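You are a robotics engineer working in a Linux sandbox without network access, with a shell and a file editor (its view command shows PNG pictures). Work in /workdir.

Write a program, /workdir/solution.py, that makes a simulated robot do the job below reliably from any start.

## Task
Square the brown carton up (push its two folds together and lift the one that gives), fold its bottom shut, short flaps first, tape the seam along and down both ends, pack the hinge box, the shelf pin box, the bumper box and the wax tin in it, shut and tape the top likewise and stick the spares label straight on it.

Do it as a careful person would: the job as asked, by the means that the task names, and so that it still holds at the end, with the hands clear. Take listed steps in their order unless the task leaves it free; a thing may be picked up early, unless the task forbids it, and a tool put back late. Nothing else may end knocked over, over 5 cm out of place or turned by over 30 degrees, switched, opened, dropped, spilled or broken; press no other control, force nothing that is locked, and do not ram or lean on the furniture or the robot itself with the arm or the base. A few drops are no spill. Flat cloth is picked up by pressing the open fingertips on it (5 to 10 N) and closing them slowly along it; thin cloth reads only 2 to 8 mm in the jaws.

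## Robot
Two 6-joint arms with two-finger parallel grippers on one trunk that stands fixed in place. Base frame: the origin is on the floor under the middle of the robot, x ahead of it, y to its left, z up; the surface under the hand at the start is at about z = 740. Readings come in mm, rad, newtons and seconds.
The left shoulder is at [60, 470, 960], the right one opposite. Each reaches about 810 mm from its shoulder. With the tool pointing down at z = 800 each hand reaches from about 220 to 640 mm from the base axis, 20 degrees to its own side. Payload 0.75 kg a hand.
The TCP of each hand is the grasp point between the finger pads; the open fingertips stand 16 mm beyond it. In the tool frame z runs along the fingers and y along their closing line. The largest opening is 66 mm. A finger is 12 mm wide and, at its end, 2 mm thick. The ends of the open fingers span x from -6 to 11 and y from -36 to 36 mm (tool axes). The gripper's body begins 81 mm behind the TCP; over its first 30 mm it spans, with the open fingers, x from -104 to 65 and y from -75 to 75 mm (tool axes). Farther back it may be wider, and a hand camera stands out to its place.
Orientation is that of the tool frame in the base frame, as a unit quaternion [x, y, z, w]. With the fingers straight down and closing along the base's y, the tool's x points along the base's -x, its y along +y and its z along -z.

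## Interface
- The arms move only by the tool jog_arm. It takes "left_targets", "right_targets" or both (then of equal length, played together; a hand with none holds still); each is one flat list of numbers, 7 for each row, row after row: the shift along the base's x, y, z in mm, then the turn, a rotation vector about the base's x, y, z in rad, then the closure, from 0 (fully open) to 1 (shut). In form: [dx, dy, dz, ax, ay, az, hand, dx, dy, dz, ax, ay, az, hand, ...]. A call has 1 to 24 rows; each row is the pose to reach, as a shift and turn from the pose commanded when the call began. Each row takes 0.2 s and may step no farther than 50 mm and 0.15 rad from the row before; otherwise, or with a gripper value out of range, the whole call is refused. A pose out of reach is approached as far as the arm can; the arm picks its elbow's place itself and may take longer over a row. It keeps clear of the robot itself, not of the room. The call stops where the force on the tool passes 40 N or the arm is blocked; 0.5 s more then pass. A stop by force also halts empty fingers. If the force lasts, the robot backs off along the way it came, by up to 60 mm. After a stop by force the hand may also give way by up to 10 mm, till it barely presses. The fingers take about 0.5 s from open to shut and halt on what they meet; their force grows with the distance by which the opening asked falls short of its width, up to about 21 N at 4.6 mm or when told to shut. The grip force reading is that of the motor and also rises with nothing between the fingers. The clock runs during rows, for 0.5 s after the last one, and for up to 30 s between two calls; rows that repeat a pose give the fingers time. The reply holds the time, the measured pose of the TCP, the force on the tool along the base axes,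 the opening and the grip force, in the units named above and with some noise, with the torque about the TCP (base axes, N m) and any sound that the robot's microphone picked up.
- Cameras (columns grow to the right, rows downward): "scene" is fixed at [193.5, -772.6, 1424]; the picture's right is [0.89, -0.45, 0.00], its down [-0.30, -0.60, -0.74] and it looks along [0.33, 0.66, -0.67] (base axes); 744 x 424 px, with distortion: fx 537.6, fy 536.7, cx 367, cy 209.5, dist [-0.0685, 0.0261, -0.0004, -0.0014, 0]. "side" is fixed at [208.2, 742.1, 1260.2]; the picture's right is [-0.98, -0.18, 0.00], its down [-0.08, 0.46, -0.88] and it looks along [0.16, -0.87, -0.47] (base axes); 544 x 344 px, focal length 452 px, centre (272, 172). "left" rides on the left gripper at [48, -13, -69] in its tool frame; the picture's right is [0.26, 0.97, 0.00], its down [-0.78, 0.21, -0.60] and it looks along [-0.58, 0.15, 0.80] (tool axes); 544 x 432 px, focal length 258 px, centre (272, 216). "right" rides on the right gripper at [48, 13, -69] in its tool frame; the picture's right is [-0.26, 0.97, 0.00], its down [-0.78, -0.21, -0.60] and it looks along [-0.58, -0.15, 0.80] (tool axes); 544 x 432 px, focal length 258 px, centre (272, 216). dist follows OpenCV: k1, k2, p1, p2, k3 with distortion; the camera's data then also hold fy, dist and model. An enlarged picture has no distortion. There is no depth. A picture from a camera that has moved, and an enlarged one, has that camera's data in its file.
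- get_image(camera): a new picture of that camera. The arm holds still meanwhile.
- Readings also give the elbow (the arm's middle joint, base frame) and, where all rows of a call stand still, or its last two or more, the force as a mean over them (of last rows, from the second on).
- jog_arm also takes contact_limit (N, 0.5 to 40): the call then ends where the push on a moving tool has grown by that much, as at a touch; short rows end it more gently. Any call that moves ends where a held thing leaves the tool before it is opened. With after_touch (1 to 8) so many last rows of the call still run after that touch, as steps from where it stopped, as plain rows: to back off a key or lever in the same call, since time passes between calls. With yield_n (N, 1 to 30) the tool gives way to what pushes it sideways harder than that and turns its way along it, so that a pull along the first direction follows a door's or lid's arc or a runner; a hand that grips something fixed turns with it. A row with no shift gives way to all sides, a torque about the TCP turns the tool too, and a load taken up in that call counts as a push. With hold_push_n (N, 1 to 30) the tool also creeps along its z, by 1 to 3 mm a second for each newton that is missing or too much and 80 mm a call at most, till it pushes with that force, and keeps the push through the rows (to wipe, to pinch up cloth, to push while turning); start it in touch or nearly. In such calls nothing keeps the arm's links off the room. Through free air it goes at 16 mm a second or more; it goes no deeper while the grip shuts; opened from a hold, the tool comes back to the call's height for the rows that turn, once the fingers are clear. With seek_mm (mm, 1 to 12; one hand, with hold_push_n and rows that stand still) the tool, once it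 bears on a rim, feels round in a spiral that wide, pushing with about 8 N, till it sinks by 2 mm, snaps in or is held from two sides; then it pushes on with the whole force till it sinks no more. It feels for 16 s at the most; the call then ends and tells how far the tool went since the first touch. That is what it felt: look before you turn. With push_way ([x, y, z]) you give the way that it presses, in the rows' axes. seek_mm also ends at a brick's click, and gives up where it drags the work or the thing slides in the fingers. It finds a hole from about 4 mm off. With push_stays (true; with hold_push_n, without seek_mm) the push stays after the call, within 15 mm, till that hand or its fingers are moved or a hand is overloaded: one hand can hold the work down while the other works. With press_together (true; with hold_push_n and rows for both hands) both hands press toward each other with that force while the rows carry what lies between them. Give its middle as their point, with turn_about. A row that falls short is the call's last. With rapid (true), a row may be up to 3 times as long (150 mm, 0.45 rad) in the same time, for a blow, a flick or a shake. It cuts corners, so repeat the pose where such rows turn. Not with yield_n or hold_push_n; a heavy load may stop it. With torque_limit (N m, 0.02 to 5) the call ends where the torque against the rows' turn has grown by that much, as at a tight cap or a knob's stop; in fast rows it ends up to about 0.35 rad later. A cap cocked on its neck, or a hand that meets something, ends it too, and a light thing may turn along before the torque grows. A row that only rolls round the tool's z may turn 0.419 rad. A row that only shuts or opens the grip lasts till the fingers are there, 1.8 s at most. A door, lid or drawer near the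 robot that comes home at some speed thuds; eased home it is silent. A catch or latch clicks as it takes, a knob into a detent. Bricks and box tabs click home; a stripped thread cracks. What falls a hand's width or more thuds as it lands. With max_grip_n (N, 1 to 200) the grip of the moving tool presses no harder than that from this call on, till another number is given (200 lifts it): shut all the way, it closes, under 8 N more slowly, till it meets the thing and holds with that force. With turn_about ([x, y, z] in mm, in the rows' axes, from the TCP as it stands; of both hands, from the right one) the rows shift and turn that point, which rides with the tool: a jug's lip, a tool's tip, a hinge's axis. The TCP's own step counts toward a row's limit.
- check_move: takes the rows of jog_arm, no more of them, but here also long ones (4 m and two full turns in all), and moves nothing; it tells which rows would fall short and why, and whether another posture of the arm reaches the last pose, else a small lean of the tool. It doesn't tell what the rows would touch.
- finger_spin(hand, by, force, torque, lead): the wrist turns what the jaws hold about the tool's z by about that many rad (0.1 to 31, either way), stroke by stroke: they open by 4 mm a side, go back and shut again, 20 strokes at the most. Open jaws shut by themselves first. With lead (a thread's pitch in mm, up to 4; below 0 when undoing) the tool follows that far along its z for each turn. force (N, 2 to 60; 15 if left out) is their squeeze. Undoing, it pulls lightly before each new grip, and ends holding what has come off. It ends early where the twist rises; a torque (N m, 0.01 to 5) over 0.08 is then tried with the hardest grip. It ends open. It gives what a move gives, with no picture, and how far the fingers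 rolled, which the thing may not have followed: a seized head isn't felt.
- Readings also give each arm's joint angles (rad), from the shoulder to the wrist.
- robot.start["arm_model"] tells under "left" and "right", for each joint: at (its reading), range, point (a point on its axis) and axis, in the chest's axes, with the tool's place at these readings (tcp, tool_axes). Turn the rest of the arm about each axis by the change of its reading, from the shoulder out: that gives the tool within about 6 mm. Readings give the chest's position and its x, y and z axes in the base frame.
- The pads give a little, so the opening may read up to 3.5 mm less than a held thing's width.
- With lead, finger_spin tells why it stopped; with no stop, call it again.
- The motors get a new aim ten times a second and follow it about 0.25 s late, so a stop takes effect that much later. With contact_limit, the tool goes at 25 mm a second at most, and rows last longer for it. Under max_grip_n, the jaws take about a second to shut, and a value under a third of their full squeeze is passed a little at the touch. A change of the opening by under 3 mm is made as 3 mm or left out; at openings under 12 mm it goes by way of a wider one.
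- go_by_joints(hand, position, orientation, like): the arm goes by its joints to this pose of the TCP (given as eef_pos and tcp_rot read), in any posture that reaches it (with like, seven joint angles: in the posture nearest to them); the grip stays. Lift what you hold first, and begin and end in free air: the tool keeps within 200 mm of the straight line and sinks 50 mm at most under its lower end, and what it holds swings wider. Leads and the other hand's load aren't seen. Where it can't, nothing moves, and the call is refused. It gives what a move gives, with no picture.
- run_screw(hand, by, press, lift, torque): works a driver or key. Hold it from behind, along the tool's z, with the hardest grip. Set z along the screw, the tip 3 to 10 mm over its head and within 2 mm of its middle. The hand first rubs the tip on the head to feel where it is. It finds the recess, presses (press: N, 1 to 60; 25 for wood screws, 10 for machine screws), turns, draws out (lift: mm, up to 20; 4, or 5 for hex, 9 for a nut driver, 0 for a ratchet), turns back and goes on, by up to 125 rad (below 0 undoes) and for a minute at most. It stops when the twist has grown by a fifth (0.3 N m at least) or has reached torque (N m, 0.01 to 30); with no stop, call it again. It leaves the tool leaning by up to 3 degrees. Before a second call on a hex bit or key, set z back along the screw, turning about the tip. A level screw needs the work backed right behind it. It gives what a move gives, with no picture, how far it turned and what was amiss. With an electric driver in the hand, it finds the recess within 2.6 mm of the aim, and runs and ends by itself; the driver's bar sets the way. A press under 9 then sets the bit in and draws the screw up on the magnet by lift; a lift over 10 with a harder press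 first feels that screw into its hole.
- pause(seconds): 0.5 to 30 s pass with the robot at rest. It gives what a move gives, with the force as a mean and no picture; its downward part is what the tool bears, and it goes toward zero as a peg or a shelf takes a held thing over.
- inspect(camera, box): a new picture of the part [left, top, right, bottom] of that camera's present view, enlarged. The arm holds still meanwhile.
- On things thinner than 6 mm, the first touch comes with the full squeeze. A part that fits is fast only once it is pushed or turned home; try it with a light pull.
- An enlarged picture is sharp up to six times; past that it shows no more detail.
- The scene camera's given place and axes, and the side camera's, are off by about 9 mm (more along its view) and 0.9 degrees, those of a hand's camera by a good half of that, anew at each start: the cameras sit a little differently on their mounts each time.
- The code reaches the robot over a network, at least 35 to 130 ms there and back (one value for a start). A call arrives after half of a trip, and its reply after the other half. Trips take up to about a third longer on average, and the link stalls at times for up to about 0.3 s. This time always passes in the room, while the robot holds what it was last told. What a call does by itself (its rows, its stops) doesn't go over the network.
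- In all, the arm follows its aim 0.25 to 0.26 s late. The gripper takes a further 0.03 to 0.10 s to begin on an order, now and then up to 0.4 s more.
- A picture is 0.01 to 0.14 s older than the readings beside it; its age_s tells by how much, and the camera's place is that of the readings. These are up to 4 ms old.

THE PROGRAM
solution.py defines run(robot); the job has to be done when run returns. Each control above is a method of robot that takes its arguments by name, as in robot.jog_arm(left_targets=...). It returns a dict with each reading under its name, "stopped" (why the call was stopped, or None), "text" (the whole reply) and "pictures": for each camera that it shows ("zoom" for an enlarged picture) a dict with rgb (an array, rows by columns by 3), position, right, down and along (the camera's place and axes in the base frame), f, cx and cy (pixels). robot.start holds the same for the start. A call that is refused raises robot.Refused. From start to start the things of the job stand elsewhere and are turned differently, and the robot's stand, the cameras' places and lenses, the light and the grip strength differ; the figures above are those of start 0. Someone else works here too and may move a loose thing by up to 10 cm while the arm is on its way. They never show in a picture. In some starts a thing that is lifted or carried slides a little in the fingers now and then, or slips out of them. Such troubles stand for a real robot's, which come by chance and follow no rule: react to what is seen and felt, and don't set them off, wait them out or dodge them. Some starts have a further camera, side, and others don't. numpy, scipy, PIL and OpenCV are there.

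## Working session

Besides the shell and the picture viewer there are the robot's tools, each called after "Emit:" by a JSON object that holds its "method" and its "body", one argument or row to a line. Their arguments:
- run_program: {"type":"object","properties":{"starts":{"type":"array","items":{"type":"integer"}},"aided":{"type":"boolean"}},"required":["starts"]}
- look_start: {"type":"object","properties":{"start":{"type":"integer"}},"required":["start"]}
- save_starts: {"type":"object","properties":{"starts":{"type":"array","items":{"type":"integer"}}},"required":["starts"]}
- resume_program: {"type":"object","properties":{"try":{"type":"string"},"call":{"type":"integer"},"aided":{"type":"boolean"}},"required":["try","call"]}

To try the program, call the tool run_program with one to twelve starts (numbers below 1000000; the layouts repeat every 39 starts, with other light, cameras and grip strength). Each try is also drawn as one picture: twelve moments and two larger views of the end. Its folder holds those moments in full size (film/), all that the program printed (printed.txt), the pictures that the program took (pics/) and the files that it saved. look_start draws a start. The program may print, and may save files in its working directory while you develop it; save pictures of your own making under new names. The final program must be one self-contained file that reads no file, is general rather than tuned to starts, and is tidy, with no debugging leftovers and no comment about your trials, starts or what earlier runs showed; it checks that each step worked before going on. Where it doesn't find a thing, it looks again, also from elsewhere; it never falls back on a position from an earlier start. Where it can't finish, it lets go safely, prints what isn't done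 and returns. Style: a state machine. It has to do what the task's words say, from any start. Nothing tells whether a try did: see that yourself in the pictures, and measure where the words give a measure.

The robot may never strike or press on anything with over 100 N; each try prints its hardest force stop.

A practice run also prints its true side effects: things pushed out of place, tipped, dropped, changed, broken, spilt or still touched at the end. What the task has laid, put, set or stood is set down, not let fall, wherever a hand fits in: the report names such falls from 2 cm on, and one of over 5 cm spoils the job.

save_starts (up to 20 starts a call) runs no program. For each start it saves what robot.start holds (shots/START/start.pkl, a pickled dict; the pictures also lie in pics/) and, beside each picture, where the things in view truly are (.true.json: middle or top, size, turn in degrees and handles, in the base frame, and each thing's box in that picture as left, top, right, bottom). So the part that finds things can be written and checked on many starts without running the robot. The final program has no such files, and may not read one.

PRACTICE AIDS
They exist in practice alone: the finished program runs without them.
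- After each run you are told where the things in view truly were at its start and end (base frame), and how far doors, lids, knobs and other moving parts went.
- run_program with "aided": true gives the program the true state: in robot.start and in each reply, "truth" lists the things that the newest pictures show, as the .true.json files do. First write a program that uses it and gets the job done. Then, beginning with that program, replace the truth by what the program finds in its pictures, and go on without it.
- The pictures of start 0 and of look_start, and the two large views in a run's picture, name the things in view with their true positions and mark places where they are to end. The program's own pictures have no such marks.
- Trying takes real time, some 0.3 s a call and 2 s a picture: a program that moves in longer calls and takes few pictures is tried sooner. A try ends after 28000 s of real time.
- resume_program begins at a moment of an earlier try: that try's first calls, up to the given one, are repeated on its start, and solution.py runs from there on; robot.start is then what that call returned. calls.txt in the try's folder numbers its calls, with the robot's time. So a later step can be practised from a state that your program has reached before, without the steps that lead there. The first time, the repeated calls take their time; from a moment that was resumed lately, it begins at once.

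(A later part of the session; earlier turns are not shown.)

```bash
cd /workdir; for d in runs/152_*; do echo "== $d"; cut -c1-200 $d/printed.txt; done; awk 'length>140' solution.py
```

```text
== runs/152_start248
pack: the hinge box has been moved
fetch_gun: stopped in row 5 (right hand): the held thing left the tool; the commanded pose is now the measured one
The carton is packed, taped and labelled; the label is 2 degrees off the seam.
== runs/152_start249
The carton is packed, taped and labelled; the label is 0 degrees off the seam.
== runs/152_start250
relay: stopped in row 6 (left hand): the held thing left the tool; the commanded pose is now the measured one
The carton is packed, taped and labelled; the label is 0 degrees off the seam.
== runs/152_start251
The carton is packed, taped and labelled; the label is 0 degrees off the seam.
== runs/152_start252
The carton is packed, taped and labelled; the label is 0 degrees off the seam.
== runs/152_start253
The carton is packed, taped and labelled; the label is 0 degrees off the seam.
== runs/152_start254
relay: the wax tin has been moved
The carton is packed, taped and labelled; the label is 1 degrees off the seam.
== runs/152_start255
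crack: the carton does not open
relay: the shelf pin box has been moved
relay: stopped in row 9 (left hand): the held thing left the tool; the commanded pose is now the measured one
The carton is packed, taped and labelled; the label is 1 degrees off the seam.
== runs/152_start256
The carton is packed, taped and labelled; the label is 0 degrees off the seam.
== runs/152_start257
relay: the hinge box has been moved
The carton is packed, taped and labelled; the label is 0 degrees off the seam.
== runs/152_start258
The carton is packed, taped and labelled; the label is 0 degrees off the seam.
== runs/152_start259
relay: the wax tin is not where it was
relay: the wax tin is not where it was
relay: the wax tin is not where it was
relay: the wax tin is not where it was
relay: the wax tin is not where it was
relay: the wax tin is not where it was
Not done: packing the wax tin, packing the shelf pin box, packing the bumper box, shutting and taping the top, sticking the label on
            return {h: [shifted(at(h, option, 0, 0, 30), 60 * EZ), at(h, option, 0, 0, 14), *(at(h, option, a, 14) for a in (0, 30, 60, 90)),
        reach, skew = np.interp(angle, (0, 60, 90), (74, 70, 62)), np.radians(np.interp(angle, (-45, 0, 45, 90), (skew, max(skew, 15), 20, 8)))
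        tilt, postures = self.choose((30, 20, 10, 0), lambda tilt: {RIGHT: [shifted(dab(42, tilt, 110), -88 * EY), dab(42, tilt, 9), dab(-48, tilt)]},
```

```bash
cd /workdir; rm -rf bak/src_152; cp -r src bak/src_152; cp solution.py bak/solution_152.py; ls runs/152_start259 runs/152_start259/film; ls runs/152_start259/pics | grep png | tail -50 | tr '\n' ' '; cat mont.py
```

```text
runs/152_start259:
calls.txt
film
film.png
pics
printed.txt
solution.py

runs/152_start259/film:
00_0s.png
01_27s.png
02_64s.png
03_124s.png
04_163s.png
05_242s.png
06_310s.png
07_430s.png
08_536s.png
09_672s.png
10_937s.png
11_1025s.png
404_right.png 407_left.png 409_left.png 411_left.png 412_right.png 415_left.png 421_left.png 422_right.png 425_left.png 427_left.png 430_left.png 433_right.png 436_left.png 438_left.png 440_left.png 441_right.png 445_left.png 450_left.png 451_right.png 454_left.png 456_left.png 459_left.png 462_right.png 465_left.png 467_left.png 470_left.png 471_right.png 474_left.png 479_left.png 480_right.png 483_left.png 485_left.png 488_left.png 491_right.png 495_left.png 497_left.png 499_left.png 500_right.png 503_left.png 508_left.png 509_right.png 512_left.png 514_left.png 517_left.png 521_right.png 524_left.png 526_left.png 528_left.png 529_right.png 532_left.png import sys
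from PIL import Image, ImageDraw
def mont(files,out,cols,scale=1.0,labels=None):
    ims=[Image.open(f).convert('RGB') for f in files]
    ims=[i.resize((int(i.width*scale),int(i.height*scale)),Image.LANCZOS) for i in ims]
    w=max(i.width for i in ims);h=max(i.height for i in ims)
    rows=(len(ims)+cols-1)//cols
    M=Image.new('RGB',(w*cols,h*rows))
    d=ImageDraw.Draw(M)
    for k,i in enumerate(ims):
        M.paste(i,((k%cols)*w,(k//cols)*h))
        t=labels[k] if labels else files[k][-28:]
        d.rectangle([(k%cols)*w,(k//cols)*h,(k%cols)*w+7*len(t),(k//cols)*h+12],fill=(0,0,0))
        d.text(((k%cols)*w+2,(k//cols)*h),t,fill=(255,255,0))
    M.save(out)
if __name__=='__main__':
    mont(sys.argv[4:],sys.argv[1],int(sys.argv[2]),float(sys.argv[3]))
```

View /workdir/runs/152_start259/film.png

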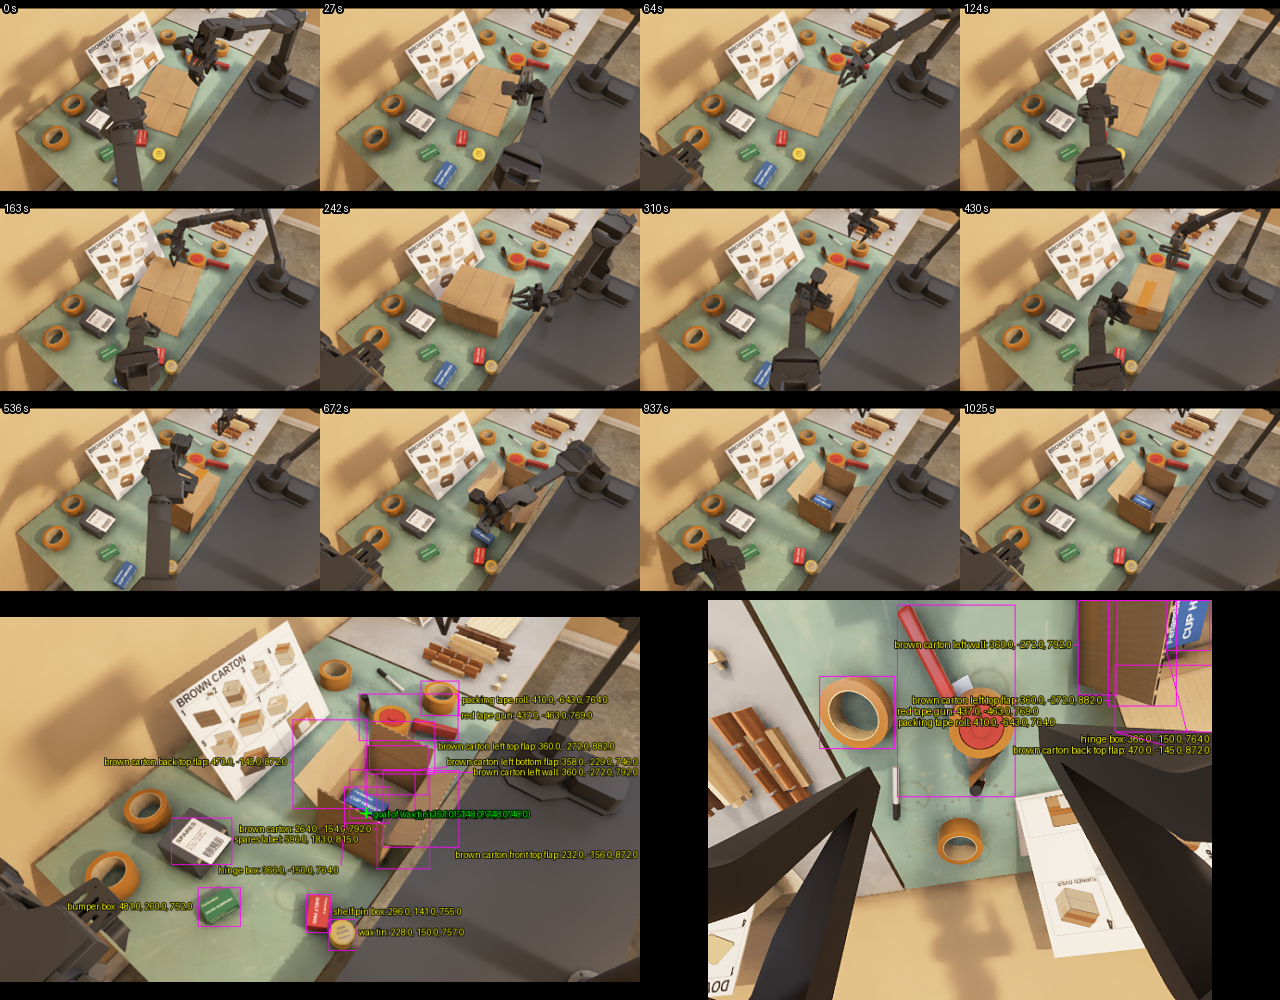

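```bash
cd /workdir && ls runs/152_start259/pics | grep png | tr '\n' ' ' | cut -c1-900; echo; P=runs/152_start259/pics; python3 mont.py v/a.png 3 0.8 $P/483_left.png $P/485_left.png $P/488_left.png $P/495_left.png $P/497_left.png $P/499_left.png; cat src/b_vision.py
```

```text
000_left.png 000_right.png 000_scene.png 000_side.png 004_left.png 006_left.png 009_left.png 013_left.png 016_left.png 018_left.png 021_left.png 023_left.png 026_left.png 030_left.png 034_right.png 038_right.png 040_right.png 043_right.png 045_right.png 048_right.png 050_right.png 053_right.png 055_right.png 059_right.png 063_left.png 065_left.png 078_left.png 080_left.png 081_right.png 098_left.png 099_right.png 119_left.png 120_right.png 135_left.png 136_right.png 145_left.png 146_right.png 160_right.png 164_right.png 166_right.png 175_right.png 179_right.png 188_right.png 202_right.png 205_right.png 210_right.png 215_left.png 216_right.png 224_left.png 225_right.png 233_left.png 234_right.png 239_right.png 242_right.png 245_right.png 254_right.png 258_right.png 267_right.png 279_right.png 281_right.png 286_right.png 292_left.png 293_right.png 313_left.png 314_right.png 328_left.png 32



# ------------------------------------------------------------------ pictures

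def corners(*spans):
    """The corners of the box with these spans along x, y and z."""
    return np.array(list(itertools.product(*spans)), float)


def drum(x, y, radius, heights):
    """Points round an upright cylinder."""
    return np.array([(x + radius * np.cos(a), y + radius * np.sin(a), z)
                     for a in np.linspace(0, 2 * np.pi, 24, endpoint=False) for z in heights])


def finger(opening, side):
    """Points that enclose one finger, in the tool frame."""
    inner = side * opening / 2
    return np.vstack([corners((-3, 10), (inner, inner + side * 3), (16,)),
                      corners((-36, 25), (inner, inner + side * 38), (-62,))])


SHADES = (  # colour, and the mean and spread of warmth and of distance from green, against the table's
    ("table", (0.03, 0.0), (0.11, 0.04)), ("grey", (0.01, 0.165), (0.09, 0.04)), ("card", (0.35, 0.14), (0.09, 0.045)),
    ("tape", (0.8, 0.07), (0.13, 0.08)), ("tape", (1.22, -0.02), (0.15, 0.07)),
    ("yellow", (1.15, -0.5), (0.3, 0.15)), ("yellow", (0.55, -0.17), (0.13, 0.06)),
    ("blue", (-0.55, 0.17), (0.13, 0.09)), ("red", (0.55, 0.72), (0.2, 0.15)), ("green", (-0.02, -0.4), (0.15, 0.08)))


class View:
    """A picture of a hand camera, placed by the arm's calibration."""

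    def __init__(self, arm, picture, opening):
        self.arm, self.q, self.opening = arm, arm.q, opening
        self.rgb, self.f, self.centre = picture["rgb"], picture["f"], vec(picture["cx"], picture["cy"]) - 0.5
        p, R = arm.chain(arm.q)[:2]
        axes = Rotation.from_matrix(np.column_stack([picture[k] for k in ("right", "down", "along")])).as_matrix()
        self.mount = R.T @ (picture["position"] - p), R.T @ axes
        self.settle()

    def placed(self, errors):
        p, R = self.arm.pose(self.q, errors)
        return p + R @ (self.mount[0] + errors[12:15]), R @ turn(errors[15:18]) @ self.mount[1]

    def settle(self):
        """Take the arm's present calibration over."""
        self.at, self.axes = self.placed(self.arm.errors)
        self.shares, self.known = None, {}
        p, R = self.arm.pose(self.q)
        self.hidden = cv2.dilate(self.paint([p + finger(self.opening, s) @ R.T for s in (1, -1)]), np.ones((15, 15))) > 0

    def project(self, points):
        local = (points - self.at) @ self.axes
        return self.centre + self.f * local[..., :2] / np.maximum(local[..., 2:], 5)

    def rays(self, pixels):
        """Unit directions in the camera's own axes."""
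        local = np.insert((pixels - self.centre) / self.f, 2, 1, axis=-1)
        return local / np.linalg.norm(local, axis=-1, keepdims=True)

    def outlines(self, solids):
        """The outlines of convex solids, as far as they are in front of the camera, in sixteenths of a pixel."""
        for points in solids:
            depth = (points - self.at) @ self.axes[:, 2] - 10
            if depth.max() <= 0:
                continue
            if depth.min() < 0:
                near, far = points[depth <= 0], points[depth > 0, None]
                share = depth[depth > 0, None] / (depth[depth > 0, None] - depth[depth <= 0])
                points = np.vstack([far[:, 0], (far + share[..., None] * (near - far)).reshape(-1, 3)])
            yield cv2.convexHull((self.project(points) * 16).round().astype(np.int32))

    def paint(self, solids):
        """A mask of what these convex solids cover."""
        mask = np.zeros(self.rgb.shape[:2], np.uint8)
        for outline in self.outlines(solids):
            cv2.fillConvexPoly(mask, outline, 1, shift=4)
        return mask

    def tones(self):
        """For each pixel: how warm it is, how far from green, and how bright, all as logarithms."""
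        r, g, b = np.moveaxis(np.log(cv2.GaussianBlur(self.rgb.astype(np.float32), (0, 0), 0.8) + 6), 2, 0)
        r = r + np.interp(r, np.log((250, 258)), (0, 0.1)).astype(np.float32)  # red at the top of its range is brighter than it reads
        return np.dstack([0.6 * (r - g) - 0.8 * (b - g), 0.8 * (r - g) + 0.6 * (b - g), (r + g + b) / 3])

    def evidence(self, own, maybe=()):
        """1 where a pixel has one of the own colours, -1 where it has not, 0 where that tells nothing."""
        if self.shares is None:
            tones = self.tones() - self.arm.table_tone
            cost = np.array([(((tones[..., :2] - mean) / spread) ** 2).sum(2) for _, mean, spread in SHADES], np.float32)
            odds, self.shares = np.exp((cost.min(0) - cost) / 2), {}
            for (colour, *_), share in zip(SHADES, (odds / odds.sum(0)).astype(np.float16)):
                self.shares[colour] = self.shares.get(colour, 0) + share
            grey, bright = self.shares.pop("grey"), np.clip(tones[..., 2] / 0.2 + 0.5, 0, 1)
            pale = bright * np.clip((tones[..., :2] - (0.06, 0.05)) / (0.08, 0.04), 0, 1).prod(2)  # card in full light
            self.shares.update(white=grey * bright, dark=grey * (1 - bright),
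                               card=self.shares["card"] + pale * (grey + self.shares["table"]))
            self.lit = np.clip((tones[..., 2] + 1.9) / 0.4, 0, 1) * ~self.hidden
        if (own, maybe) not in self.known:
            plus, zero = (sum(self.shares[c].astype(np.float32) for c in group) for group in (own, maybe))
            glare = (self.rgb >= (250, 225, 0)).all(2) & ("white" in maybe)  # it hides a colour as white print does
            self.known[own, maybe] = (np.maximum(2 * plus + zero - 1, glare - 1.0) * self.lit).astype(np.float32)
        return self.known[own, maybe]

    def total(self, solids, image):
        """The sum of an image over what the solids cover."""
        outlines = list(self.outlines(solids))
        if not outlines:
            return 0.0
        points = np.vstack(outlines)[:, 0] // 16
        low = np.maximum(points.min(0) - 1, 0)
        part = image[low[1]:max(points[:, 1].max() + 2, 0), low[0]:max(points[:, 0].max() + 2, 0)]
        if not part.size:
            return 0.0
        mask = np.zeros(part.shape, np.uint8)
        for outline in outlines:
            cv2.fillConvexPoly(mask, outline - low * 16, 1, shift=4)
        return cv2.mean(part, mask)[0] * cv2.countNonZero(mask)

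    def from_above(self, image, grid):
        """An image of this view resampled at a grid of points; zero where they are not seen."""
        pixels = self.project(grid).astype(np.float32)
        pixels[(grid - self.at) @ self.axes[:, 2] < 50] = -99
        return cv2.remap(image, pixels, None, cv2.INTER_LINEAR)


def level_grid(xs, ys, z):
    return np.dstack([*np.meshgrid(xs, ys, indexing="ij"), np.full((len(xs), len(ys)), z)])


# --------------------------------------------------------------- calibration

def features(view):
    """Pixels and descriptors of features, found in the picture as it is and as seen from above."""
    sift, pitch = cv2.SIFT_create(contrastThreshold=0.012), 0.8
    grey, clear = cv2.cvtColor(view.rgb, cv2.COLOR_RGB2GRAY), (~view.hidden).astype(np.uint8)
    grid = level_grid(np.arange(200, 820, pitch), np.arange(-600, 400, pitch), TABLE + 10)
    near = np.linalg.norm(grid - view.at, axis=2) < 600
    pixels, descriptors = [], []
    for flat in (False, True):
        image, mask = grey, clear
        if flat:
            image, mask = view.from_above(grey, grid), cv2.erode(view.from_above(clear, grid) * near, np.ones((9, 9)))
        points, found = sift.detectAndCompute(image, mask)
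        if points:
            spots = np.array([point.pt for point in points]) - 0.25
            pixels.append(view.project(grid[0, 0] + pitch * spots[:, ::-1] @ np.eye(2, 3)) if flat else spots)
            descriptors.append(np.sqrt(found / found.sum(1, keepdims=True)))
    return (np.vstack(pixels), np.vstack(descriptors)) if pixels else None


def matches(views):
    """Features seen twice: the two views' numbers and the two pixels of each."""
    found, rows = [features(view) for view in views], []
    for i, j in itertools.combinations([k for k, f in enumerate(found) if f and len(f[0]) > 20], 2):
        likeness = found[i][1] @ found[j][1].T
        best = likeness.argmax(1)
        second, first = (1 - np.partition(likeness, -2, 1)[:, -2:]).T
        keep = (first < 0.64 * second) & (likeness.argmax(0)[best] == np.arange(len(best)))
        a, b = found[i][0][keep], found[j][0][best[keep]]
        if len(a) >= 12:
            flat = [(u - views[k].centre) / views[k].f for k, u in ((i, a), (j, b))]
            fits = cv2.findEssentialMat(*flat, np.eye(3), cv2.RANSAC, 0.999, 1.5 / views[i].f)[1]
            if fits is not None and fits.sum() >= 12:
                rows += [(i, j, *u, *v) for u, v, ok in zip(a, b, fits.ravel()) if ok]
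    rows = np.array(rows).reshape(-1, 6)
    return rows[:, :2].astype(int), rows[:, 2:].reshape(-1, 2, 2)


def calibrate(views):
    """Find the errors of both arms from what their cameras saw twice; returns the points seen."""
    pairs, pixels = matches(views)
    if len(pairs) < 600:
        raise Failure("the cameras see too little to calibrate the arms")
    spread = np.repeat([0.012, 0.05, 2.5, 0.009, 6.0, 0.011], 3)
    rays, owners = views[0].rays(pixels), [HANDS.index(view.arm.hand) for view in views]

    def sights(x):
        errors = x.reshape(2, -1) * spread
        at, axes = map(np.array, zip(*[view.placed(errors[k]) for view, k in zip(views, owners)]))
        return at[pairs], np.einsum("nkij,nkj->nki", axes[pairs], rays)

    def misses(x):
        at, way = sights(x)
        base = at[:, 1] - at[:, 0]
        return (views[0].f * (np.cross(way[:, 0], way[:, 1]) * base).sum(1)
                / np.linalg.norm(np.cross(base[:, None], way), axis=(1, 2)))

    x = np.zeros(36)
    for scale in (30, 20, 20, 10, 10, 5, 5, 3, 2, 2, 1, 1, 1, 0.7, 0.7):
        miss = misses(x)
        slopes = np.array([misses(x + 1e-4 * d) - miss for d in np.eye(36)]) / 1e-4
        weights = 0.5 / (1 + (miss / scale) ** 2) ** 2 / scale ** 2
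        x = x - np.linalg.solve(slopes * weights @ slopes.T + np.eye(36), slopes @ (weights * miss) + x)
    good = np.abs(misses(x)) < 1
    if good.mean() < 0.5:
        raise Failure("the calibration of the arms does not fit the pictures")
    for view, k in zip(views, owners):
        view.arm.errors = x.reshape(2, -1)[k] * spread
        view.settle()
    at, way = (a[good] for a in sights(x))
    wide = (way[:, 0] * way[:, 1]).sum(1) < np.cos(0.3)
    across = np.eye(3) - way[wide, :, :, None] * way[wide, :, None, :]
    return np.linalg.solve(across.sum(1), np.einsum("nkij,nkj->ni", across, at[wide])[..., None])[..., 0]


def table_tone(views):
    """The colour of the table as this camera renders it."""
    patch = [corners((260, 600), (-550, 300), (TABLE,))]
    tones = np.vstack([view.tones()[(view.paint(patch) > 0) & ~view.hidden][::7] for view in views])
    tone = vec(0.03, -0.16, 0)
    for _ in range(5):
        tone = np.median(tones[(np.abs(tones - tone)[:, :2] < (0.2, 0.06)).all(1)], axis=0)
    return tone.astype(np.float32)


# ------------------------------------------------------------ finding things

def placed(solids, x, y, yaw, z=TABLE):
    """Solids given about their foot, put at a place."""
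    R = rz(yaw)
    return [vec(x, y, z) + points @ R.T for points in solids]


def climb(score, start, steps, rounds=5):
    """Pattern search for the top of a score; the steps halve in each round."""
    x, steps = np.array(start, float), np.array(steps, float)
    best = score(x)
    for _ in range(rounds):
        for _ in range(12):
            before = x
            for step in np.diag(steps)[steps > 0]:
                for trial in (x + step, x - step):
                    if (value := score(trial)) > best:
                        x, best = trial, value
                        break
            if x is before:
                break
            if (value := score(2 * x - before)) > best:
                x, best = 2 * x - before, value
        steps = steps / 2
    return x, best


def fit(views, shape, colours, starts, steps, rounds=5, backdrop=None, inertia=0):
    """The values for which shape(*values) covers the colours best, and how well it does, from -1 to 1.

    With a backdrop, only the pixels in front of that solid count.
    inertia: how many pixels it takes to draw a value one unit away from the first start."""
    images = [view.evidence(*colours) * (1 if backdrop is None else view.paint([backdrop])) for view in views]

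    def score(values):
        solids, drift = shape(*values), np.minimum(np.abs(values - expected), 70)
        return sum(view.total(solids, image) for view, image in zip(views, images)) - (inertia * drift).sum()

    expected = vec(*starts[0])
    starts = sorted(np.array(starts, float), key=score, reverse=True)[:3]
    rough = max((climb(score, start, steps, 2) for start in starts), key=lambda result: result[1])[0]
    values, best = climb(score, rough, np.array(steps) / 4, rounds - 2)
    seen = sum(view.total(shape(*values), np.abs(image)) for view, image in zip(views, images))
    return values, best / max(seen, 150)


def likely_places(views, solids, colours, yaws, region):
    """For each yaw, the place within the region where the top of a thing matches the pictures best."""
    pitch, top = 4.0, max(points[:, 2].max() for points in solids)
    grid = level_grid(np.arange(60, 860, pitch), np.arange(-860, 620, pitch), TABLE + top)
    plan = sum(view.from_above(view.evidence(*colours), grid) for view in views)
    plan /= 0.5 + sum(view.from_above(np.abs(view.evidence(*colours)), grid) for view in views)
    allowed = region(grid[..., :2])
    reach = int(max(np.hypot(*points[:, :2].T).max() for points in solids) / pitch) + 1
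    places = []
    for yaw in yaws:
        kernel = np.zeros((2 * reach + 1,) * 2, np.float32)
        for points in solids:
            outline = ((points @ rz(yaw).T)[:, 1::-1] / pitch + reach).round().astype(np.int32)
            cv2.fillConvexPoly(kernel, cv2.convexHull(outline), 1)
        match = np.where(allowed, cv2.filter2D(plan, -1, kernel, borderType=cv2.BORDER_CONSTANT), -np.inf)
        places.append((*grid.reshape(-1, 3)[match.argmax(), :2], yaw))
    return places
```

View /workdir/v/a.png

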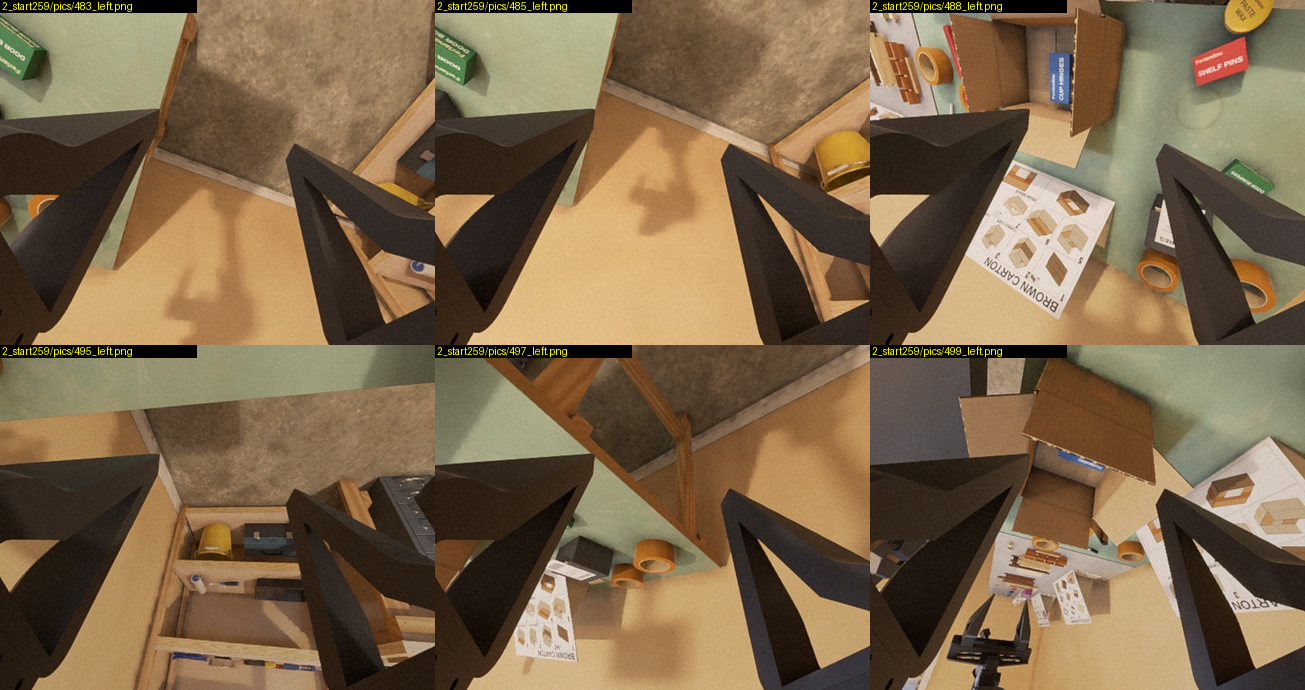

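```bash
cd /workdir && sed -n 1,215p src/c_world.py; cat t16.py
```

```text
# --------------------------------------------------------------------- world

class Box(namedtuple("Box", "centre axes half")):
    SIGNS = corners((-1, 1), (-1, 1), (-1, 1))

    @classmethod
    def spanning(cls, *spans):
        low, high = np.array(spans, float).T
        return cls((low + high) / 2, np.eye(3), (high - low) / 2)

    def moved(self, p, R):
        return Box(p + R @ self.centre, R @ self.axes, self.half)

    def points(self, pitch=None):
        """The corners, or points all over the faces."""
        signs = self.SIGNS
        if pitch:
            signs = corners(*[np.linspace(-1, 1, 2 + int(2 * h / pitch)) for h in self.half])
            signs = signs[np.abs(signs).max(1) == 1]
        return self.centre + (signs * self.half) @ self.axes.T


def distances(points, boxes):
    """How far each point is from the nearest box, up to 80 mm; below zero inside one."""
    nearest = np.full(points.shape[:-1], 80.0)
    cloud = points.reshape(-1, 3)
    low, high = cloud.min(0) - 80, cloud.max(0) + 80
    for box in boxes:
        extent = np.abs(box.axes) @ box.half
        if (box.centre + extent < low).any() or (box.centre - extent > high).any():
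            continue
        out = np.abs((points - box.centre) @ box.axes) - box.half
        nearest = np.minimum(nearest, np.linalg.norm(np.maximum(out, 0), axis=-1) + np.minimum(out.max(-1), 0))
    return nearest


TRUNK = Box.spanning((-200, 184), (-560, 560), (0, 833))
TOP = Box.spanning((100, 1000), (-1200, 600), (0, TABLE))
HAND_BODY = np.vstack([Box.spanning(*spans).points(22) for spans in (
    ((-35, 35), (-75, 75), (-97, -72)), ((38, 64), (-34, 34), (-94, -68)),
    ((-115, -40), (-21, 21), (-132, -88)), ((-38, 38), (-38, 38), (-180, -97)))])


def finger_points(opening):
    """Points on the fingers, in the tool frame."""
    return np.array([(x, side * (opening / 2 + y), z) for side in (1, -1) for z in np.linspace(16, -60, 7)
                     for x in (-3 - 0.36 * (16 - z), 10 + 0.16 * (16 - z)) for y in (0, 3 + 0.36 * (16 - z))])


class Table:
    """The outline of the table top."""

    def __init__(self, views):
        grid = level_grid(np.arange(188, 900, 4.0), np.arange(-900, 620, 4.0), TABLE)
        votes = sum(view.from_above(np.maximum(view.evidence(("table",)), 0), grid) for view in views)
        mask = cv2.morphologyEx((votes > 0.9).astype(np.uint8), cv2.MORPH_OPEN, np.ones((5, 5)))
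        _, labels, stats, _ = cv2.connectedComponentsWithStats(mask)
        cells = grid[(mask > 0) & (stats[labels, cv2.CC_STAT_AREA] > 400)]
        if len(cells) < 3000:
            raise Failure("the table was not found")
        self.outline = cv2.convexHull(cells[:, :2].astype(np.float32))[:, 0].astype(float)
        self.top = np.insert(self.outline, 2, TABLE, axis=1)
        self.front = np.arange(188, 400.0)[np.argmax(self.inside(corners(np.arange(188, 400), (-150,))) > 0)]

    def inside(self, points):
        """How far points lie inside the outline."""
        sides = np.roll(self.outline, -1, 0) - self.outline
        normals = sides[:, ::-1] * (-1, 1) / np.linalg.norm(sides, axis=1, keepdims=True)
        return (points[..., :2] @ normals.T - (self.outline * normals).sum(1)).min(-1)


class Thing:
    """A rigid thing that stands on the table: what shows of it in which colours, and the room it takes."""

    def __init__(self, name, solids, colours, bulk, yaws, area):
        self.name, self.solids, self.colours, self.bulk, self.yaws = name, solids, colours, bulk, yaws
        self.area = np.array(area, float).T
        self.place, self.foot = None, TABLE

    def pose(self, place=None):
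        """Where it is, or how it would stand on the table at a place."""
        x, y, yaw = self.place if place is None else place
        return vec(x, y, self.foot if place is None else TABLE), rz(yaw)

    def boxes(self, place=None):
        return [box.moved(*self.pose(place)) for box in self.bulk]

    def shape(self, x, y, yaw):
        return placed(self.solids, x, y, yaw, self.foot)

    def spot(self):
        """The middle of its main part, which holds even if it has been taken for lying the other way round."""
        return self.shape(*self.place)[0].mean(0)

    def refit(self, views, starts=None):
        """Take the place over that these views show near the known one, if they show the thing well."""
        place, quality = fit(views, self.shape, self.colours, starts or [self.place], (5, 5, 6 * (len(self.yaws) > 1)))
        if quality > 0.35:
            self.place = place
        return quality > 0.35

    def search(self, views, table, near=None):
        """Find the thing anywhere in its part of the table, or so near to where it was."""
        low, high = (self.place[:2] - near, self.place[:2] + near) if near else self.area

        def region(points):
            return (table.inside(points) > 0) & ((points >= low) & (points <= high)).all(-1)

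        self.foot = TABLE
        return self.refit(views, likely_places(views, self.solids, self.colours, self.yaws, region))


class Fallen(Thing):
    """A good or the gun as it may come to rest after a fall: turned by R, and placed by the spot under its middle."""

    def __init__(self, thing, R):
        (solids, colours), middle = thing.whole, R @ thing.middle
        low = min((points @ R.T)[:, 2].min() for points in [*solids, *(box.points() for box in thing.bulk)])
        p = -vec(*middle[:2], low)
        super().__init__(thing.name, [p + points @ R.T for points in solids], colours, [box.moved(p, R) for box in thing.bulk],
                         range(0, 360, 15), thing.area.T)
        self.tipped, self.half, self.height = abs(R[2, 2]) < 0.5, thing.middle[2], middle[2] - low

    @classmethod
    def seen(cls, thing, views):
        """The way of resting, near the thing's known place, that accounts for the most of its colours in these views."""
        best, (x, y, _) = (0, None), thing.spot()
        for R in (np.eye(3), rx(180), *(rx(90) @ rz(-90 - side) for side in thing.narrow_sides)):
            rest, shifts = cls(thing, R), np.linspace(-1, 1, 9) * thing.bulk[0].half[0] * 2
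            rest.place = fit(views, rest.shape, rest.colours, corners(x + shifts, y + shifts, rest.yaws), (8, 8, 8))[0]
            cover = sum(view.total(rest.shape(*rest.place), view.evidence(*rest.colours)) for view in views)
            best = max(best, (cover * (0.95 if rest.tipped else 1), rest), key=lambda item: item[0])
        return best[1]


class Good(Thing):
    """One of the things to pack; its long side is its x."""

    def __init__(self, name, colour, length, width, height, is_round=False):
        self.size, self.is_round = vec(length, width, height), is_round
        box = Box(EZ * height / 2, np.eye(3), self.size / 2 - vec(2, 2, 0) * is_round)
        solid = drum(0, 0, width / 2, (0, height)) if is_round else box.points()
        super().__init__(name, [solid], ((colour,), ("white",)), [box], [0] if is_round else range(0, 180, 15),
                         ((180, 720), (-330, 600)))
        self.whole, self.middle, self.narrow_sides = (self.solids, self.colours), box.centre, (90,) if is_round else (90, 0)


class Feeder(Thing):
    """The block from which the label stands out toward the robot."""

    def __init__(self):
        super().__init__("label feeder", [corners((-59, 59), (-60, 60), (0, 73))], (("dark",), ("white",)),
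                         [Box.spanning((-59, 59), (-60, 60), (0, 75)), Box.spanning((-92, -55), (-46, 46), (66, 84))],
                         range(-45, 46, 15), ((440, 760), (-160, 320)))

    def refit(self, views, starts=None):
        found = super().refit(views, starts)
        if found:
            self.place[2] = wrap(self.place[2] - 4, 90) + 4  # its outline is square
        return found


class Label(Thing):
    """The label. Its x points away from the end by which it is taken."""

    HEIGHT = 75.0  # on the feeder

    def __init__(self):
        super().__init__("label", [corners((-57, 57), (-38, 38), (self.HEIGHT,))], (("white",), ("dark",)), [],
                         range(-45, 46, 15), ((400, 760), (-160, 320)))
        self.hold = None  # the pose of the holding hand in its frame
        self.spot, self.stuck = None, False

    def refit_hold(self, views, hand):
        """Take over how the label sits in the jaws of a hand with this pose; False if it is not there."""
        def pinch(x, y, yaw):
            return vec(x - 44, y, 0) + rz(yaw) @ vec(44, 0, 0), rz(yaw)

        def shape(x, y, yaw, droop):
            p, R = held(held(hand, inverse(self.hold)), pinch(x, y, yaw))
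            bends = np.radians(droop * vec(0, 0.5, 0.85, 1))
            spine = np.cumsum([vec(-57, 0, 0), *(vec(13, 34, 34, 33) * [np.cos(bends), 0 * bends, -np.sin(bends)]).T], axis=0)
            return [p + (spine[i:i + 2, None] + np.outer((-38, 38), EY)).reshape(-1, 3) @ R.T for i in range(4)]

        values, quality = fit(views, shape, self.colours, corners((0,), (0,), (0,), (0, 15, 30)), (4, 4, 4, 6))
        if quality > 0.45:
            self.hold = held(inverse(pinch(*values[:3])), self.hold)
        return quality > 0.45


class Flat(Thing):
    """The carton before it is squared up; its two folds lie at the ends of its y."""

    def __init__(self):
        wedge = np.vstack([corners((-135, 135), (204,), (0, 7)), corners((-135, 135), (35, -204), (3, 13.5))])
        super().__init__("flat carton", [wedge], (("card",), ("dark",)), [Box.spanning((-137, 137), (-206, 206), (0, 14))],
                         range(-54, 55, 6), ((260, 660), (-520, 60)))


class Gun(Thing):
    """The tape gun. It lies on its side, with its x from the handle to the roller."""

    HANDLE = corners((-149, -23.5), (-28.5, -7.5), (14, 44))
    ROLL = (37.5, 9)
    RED = {False: [HANDLE, drum(*ROLL, 36.5, (54,))],  # upturned, its plate hides most of the hub
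           True: [np.minimum(HANDLE, (-36, 0, 42)), np.minimum(drum(41, -50, 37, (57,)), (99, -65, 99))]}
    ROLLER, NOSE = vec(141.5, -50.5, 29), vec(153.5, -50.5, 0)
    HOLD, HANGING = vec(-58, -18, 17, 49), vec(-139, -18, 21, 90)  # for taping, and for turning it over
    PIVOT = vec(7, 0, 11)  # the point of the tool frame about which it swings in the jaws

    def __init__(self):
        bulk = [Box.spanning((-153, -20), (-30, -7), (0, 46)), Box.spanning((-30, 154), (-63, -10), (0, 58)),
                *(Box(vec(*self.ROLL, 29), rz(a), vec(54, 22, 29)) for a in range(0, 180, 45))]
exec(open('t_flap.py').read())
import time
register()
R='runs/145_start234/'
ck=sorted(glob.glob(R+'ck_*.pkl'),key=lambda f:int(f.split('_')[-1][:-4]))
n,state,d=load(ck[-2]); print(n,state)
b=Dev.__new__(Dev); b.__dict__.update(d)
like=[v for v in load(sorted(glob.glob(R+'see_*.pkl'))[0])[0] if v.arm.hand==RIGHT][0]
like.q=vec(0,0,1.6,0,1.4,0)
def V(*ns): return [rebuild(like,'runs/142_start234/pics/%03d_right.png'%k) for k in ns]
def outline(views,things,name):
    o=[]
    for v in views:
        im=v.rgb.copy()
        for sol,col in things:
            for ol in v.outlines(sol): cv2.polylines(im,[ol],True,col,1,shift=4)
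        o.append(im)
    return np.hstack(o)
if __name__=='__main__':
  g=b.gun; g.astray=True; print(g.place); rows=[]
  for f,r in ((226,(228,230)),(245,(247,249)),(298,(300,302))):
    if f==298: g.place=vec(436,-569,16)
    print(g.search(V(f),b.table,near=280),g.place,g.upturned)
    views=V(*r); t=time.time()
    x,y,_=held(g.pose(),(g.middle,np.eye(3)))[0]
    for name,Rr in [('flat',np.eye(3)),('over',rx(180))]+[(s,rx(90)@rz(-90-s)) for s in (111,40,-90,-97)]:
        rest=Fallen(g,Rr); shifts=np.linspace(-1,1,7)*g.bulk[0].half[0]*1.5
        rest.place,q=fit(views,rest.shape,rest.colours,corners(x+shifts,y+shifts,rest.yaws),(8,8,8))
        print('  ',name,rest.place,'%.2f'%q,round(sum(view.total(rest.shape(*rest.place),view.evidence(*rest.colours)) for view in views)))
    rows.append(outline(V(f)+views,[(g.shape(*g.place),(0,0,255)),(rest.shape(*rest.place),(0,255,0))],''))
  Image.fromarray(np.vstack(rows)).save('v/a.png')
```

```bash
cd /workdir && P=runs/152_start259/pics; ls $P | grep png | tr '\n' ' ' | cut -c880-1400; echo; python3 mont.py v/a.png 4 0.62 $P/063_left.png $P/065_left.png $P/078_left.png $P/080_left.png $(ls $P/*_left.png | awk -F/ '{n=substr($4,1,3)+0; if(n>=365&&n<=430) print}' | head -12)
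```

```text
t.png 328_left.png 329_right.png 337_left.png 338_right.png 343_left.png 345_left.png 357_left.png 361_right.png 363_right.png 379_right.png 382_left.png 383_right.png 386_left.png 391_left.png 392_right.png 395_left.png 397_left.png 401_left.png 404_right.png 407_left.png 409_left.png 411_left.png 412_right.png 415_left.png 421_left.png 422_right.png 425_left.png 427_left.png 430_left.png 433_right.png 436_left.png 438_left.png 440_left.png 441_right.png 445_left.png 450_left.png 451_right.png 454_left.png 456_left
```

View /workdir/v/a.png

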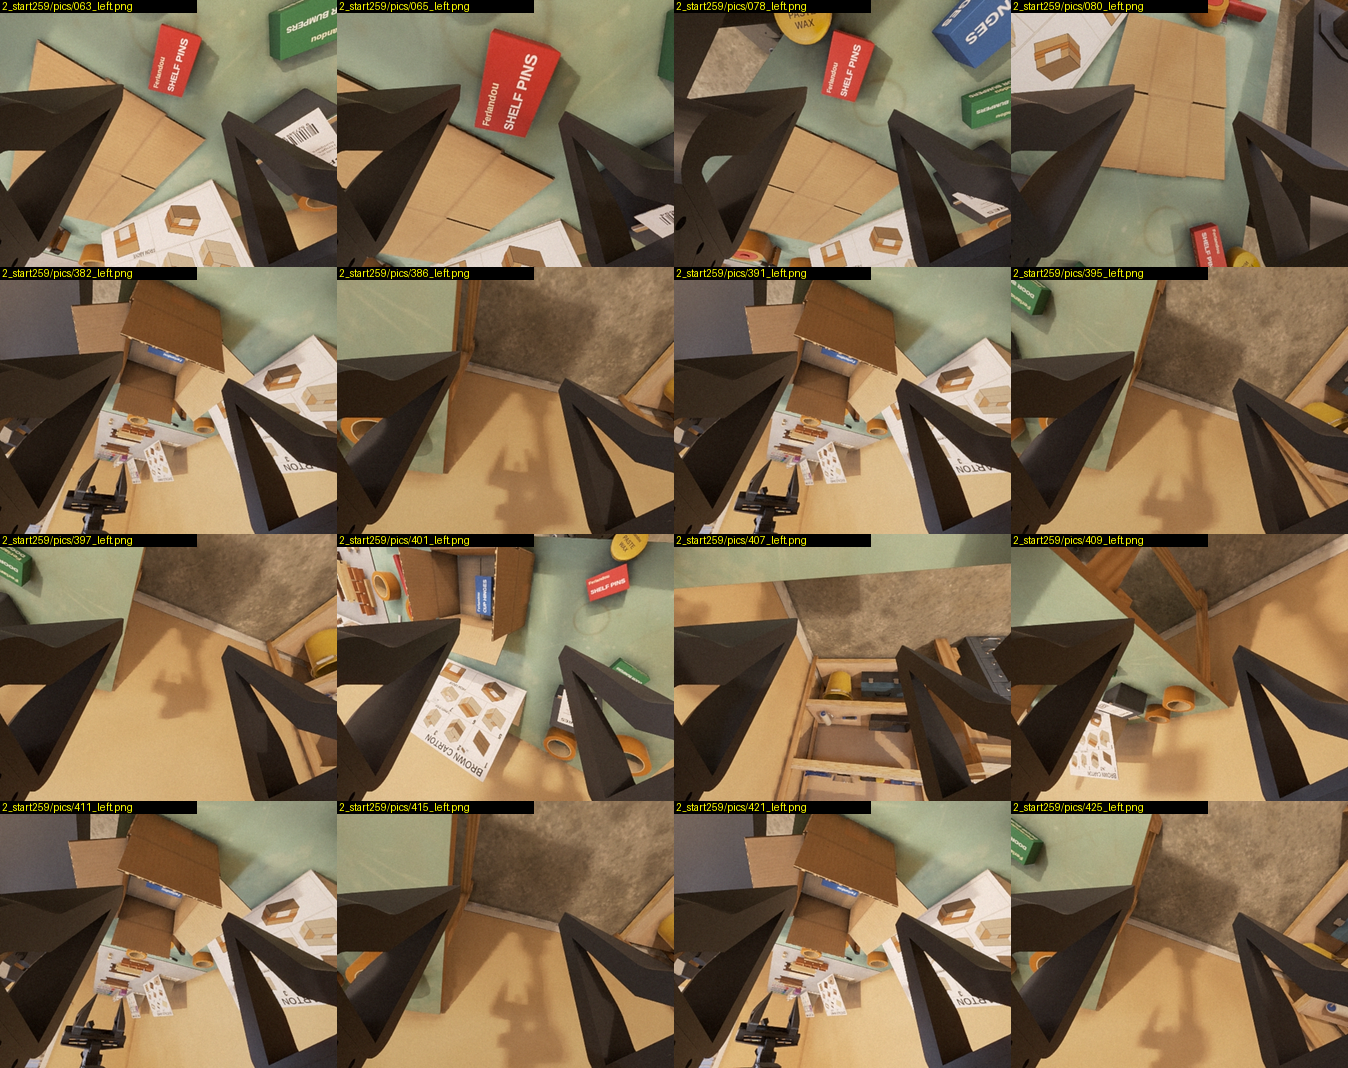

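```bash
cd /workdir && cat t_flap.py | head -40; ls v/*.pkl | head -60 | tr '\n' ' '; ls *.py | tr '\n' ' '; P=runs/152_start259/pics; python3 mont.py v/a.png 3 0.8 $P/004_left.png $P/030_left.png $P/034_right.png $P/059_right.png $P/401_left.png $P/404_right.png; cat $P/004_left.json
```

```text
import sys,json,glob
sys.argv[:1]=['x']
exec(open('solution.py').read().replace('def run(robot)','def run_(robot)'))
from PIL import Image
def load(f): return Any(open(f,'rb')).load()
def rebuild(like,png):
    d=json.load(open(png[:-4]+'.json')); d['rgb']=np.array(Image.open(png).convert('RGB')); d['position']=vec(*d['position'])
    axes=Rotation.from_matrix(np.column_stack([d[k] for k in ("right","down","along")])).as_matrix()
    R=axes@like.mount[1].T; p=d['position']-R@like.mount[0]
    arm=copy.copy(like.arm); n=Arm(arm.hand); arm.q=min(n.solutions(p,R),key=lambda q:np.abs(q-like.q).sum())
    return View(arm,d,66)
def show(views,c,table,name):
    o=[]
    for v in views:
        e=v.evidence(*c.COLOURS)*v.paint([table.top]); im=v.rgb.copy(); E=np.dstack([(127+127*e).astype(np.uint8)]*3)
        for ol in v.outlines([b.points() for b in c.boxes()]):
            for I in (im,E): cv2.polylines(I,[ol],True,(255,0,0),1,shift=4)
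        o.append(np.hstack([im,E]))
    Image.fromarray(np.vstack(o)).save(name)
v/ba.pkl v/bad_13_2.pkl v/bad_13_3.pkl v/bad_16_0.pkl v/bad_18_0.pkl v/bad_19_1.pkl v/d0_fs.pkl v/flapcases.pkl v/labels.pkl v/lay_0.pkl v/lay_110_start41_47.pkl v/lay_110_start43_47.pkl v/lay_116_start40_47.pkl v/lay_116_start42_47.pkl v/lay_116_start47_47.pkl v/lay_116_start49_47.pkl v/lay_116_start50_47.pkl v/lay_116_start51_47.pkl v/lay_116_start52_47.pkl v/lay_116_start56_47.pkl v/lay_116_start72_47.pkl v/lay_117_start108_47.pkl v/lay_117_start46_47.pkl v/lay_117_start48_47.pkl v/lay_117_start53_47.pkl v/lay_117_start54_47.pkl v/lay_117_start55_47.pkl v/lay_117_start57_47.pkl v/lay_117_start58_47.pkl v/lay_117_start59_47.pkl v/lay_117_start83_47.pkl v/lay_117_start84_47.pkl v/lay_31.pkl v/m0.pkl v/m1.pkl v/m17.pkl v/m31.pkl v/m7.pkl v/m9.pkl v/new.pkl v/old.pkl v/post.pkl v/see_new.pkl v/see_new2.pkl v/see_new3.pkl v/see_old.pkl v/sfm.pkl v/sv0.pkl v/sv1.pkl v/sv17.pkl v/sv31.pkl v/sv7.pkl v/sv9.pkl v/tones.pkl v/x0.pkl v/x1.pkl v/x17.pkl v/x31.pkl v/x7.pkl v/x9.pkl ana.py ba.py design.py dev.py dry.py e.py e0.py e1.py env.py fit.py gen.py idn.py lay.py lay2.py lg.py lib0.py mont.py off.py p.py plot.py sfm.py slips.py sm.py solution.py sub.py t.py t1.py t10.py t11.py t12.py t13.py t14.py t15.py t16.py t17.py t18.py t2.py t3.py t4.py t5.py t6.py t7.py t8.py t9.py t_all.py t_fetch.py t_flap.py t_glare.py t_see.py t_stand.py t_stand2.py {"position": [299.8, 126.6, 1180.3], "right": [-0.1205, 0.8975, -0.4243], "down": [0.8513, 0.3133, 0.4208], "along": [0.5106, -0.3106, -0.8018], "f": 257.8, "cx": 272.0, "cy": 216.0, "age_s": 0.049}
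```

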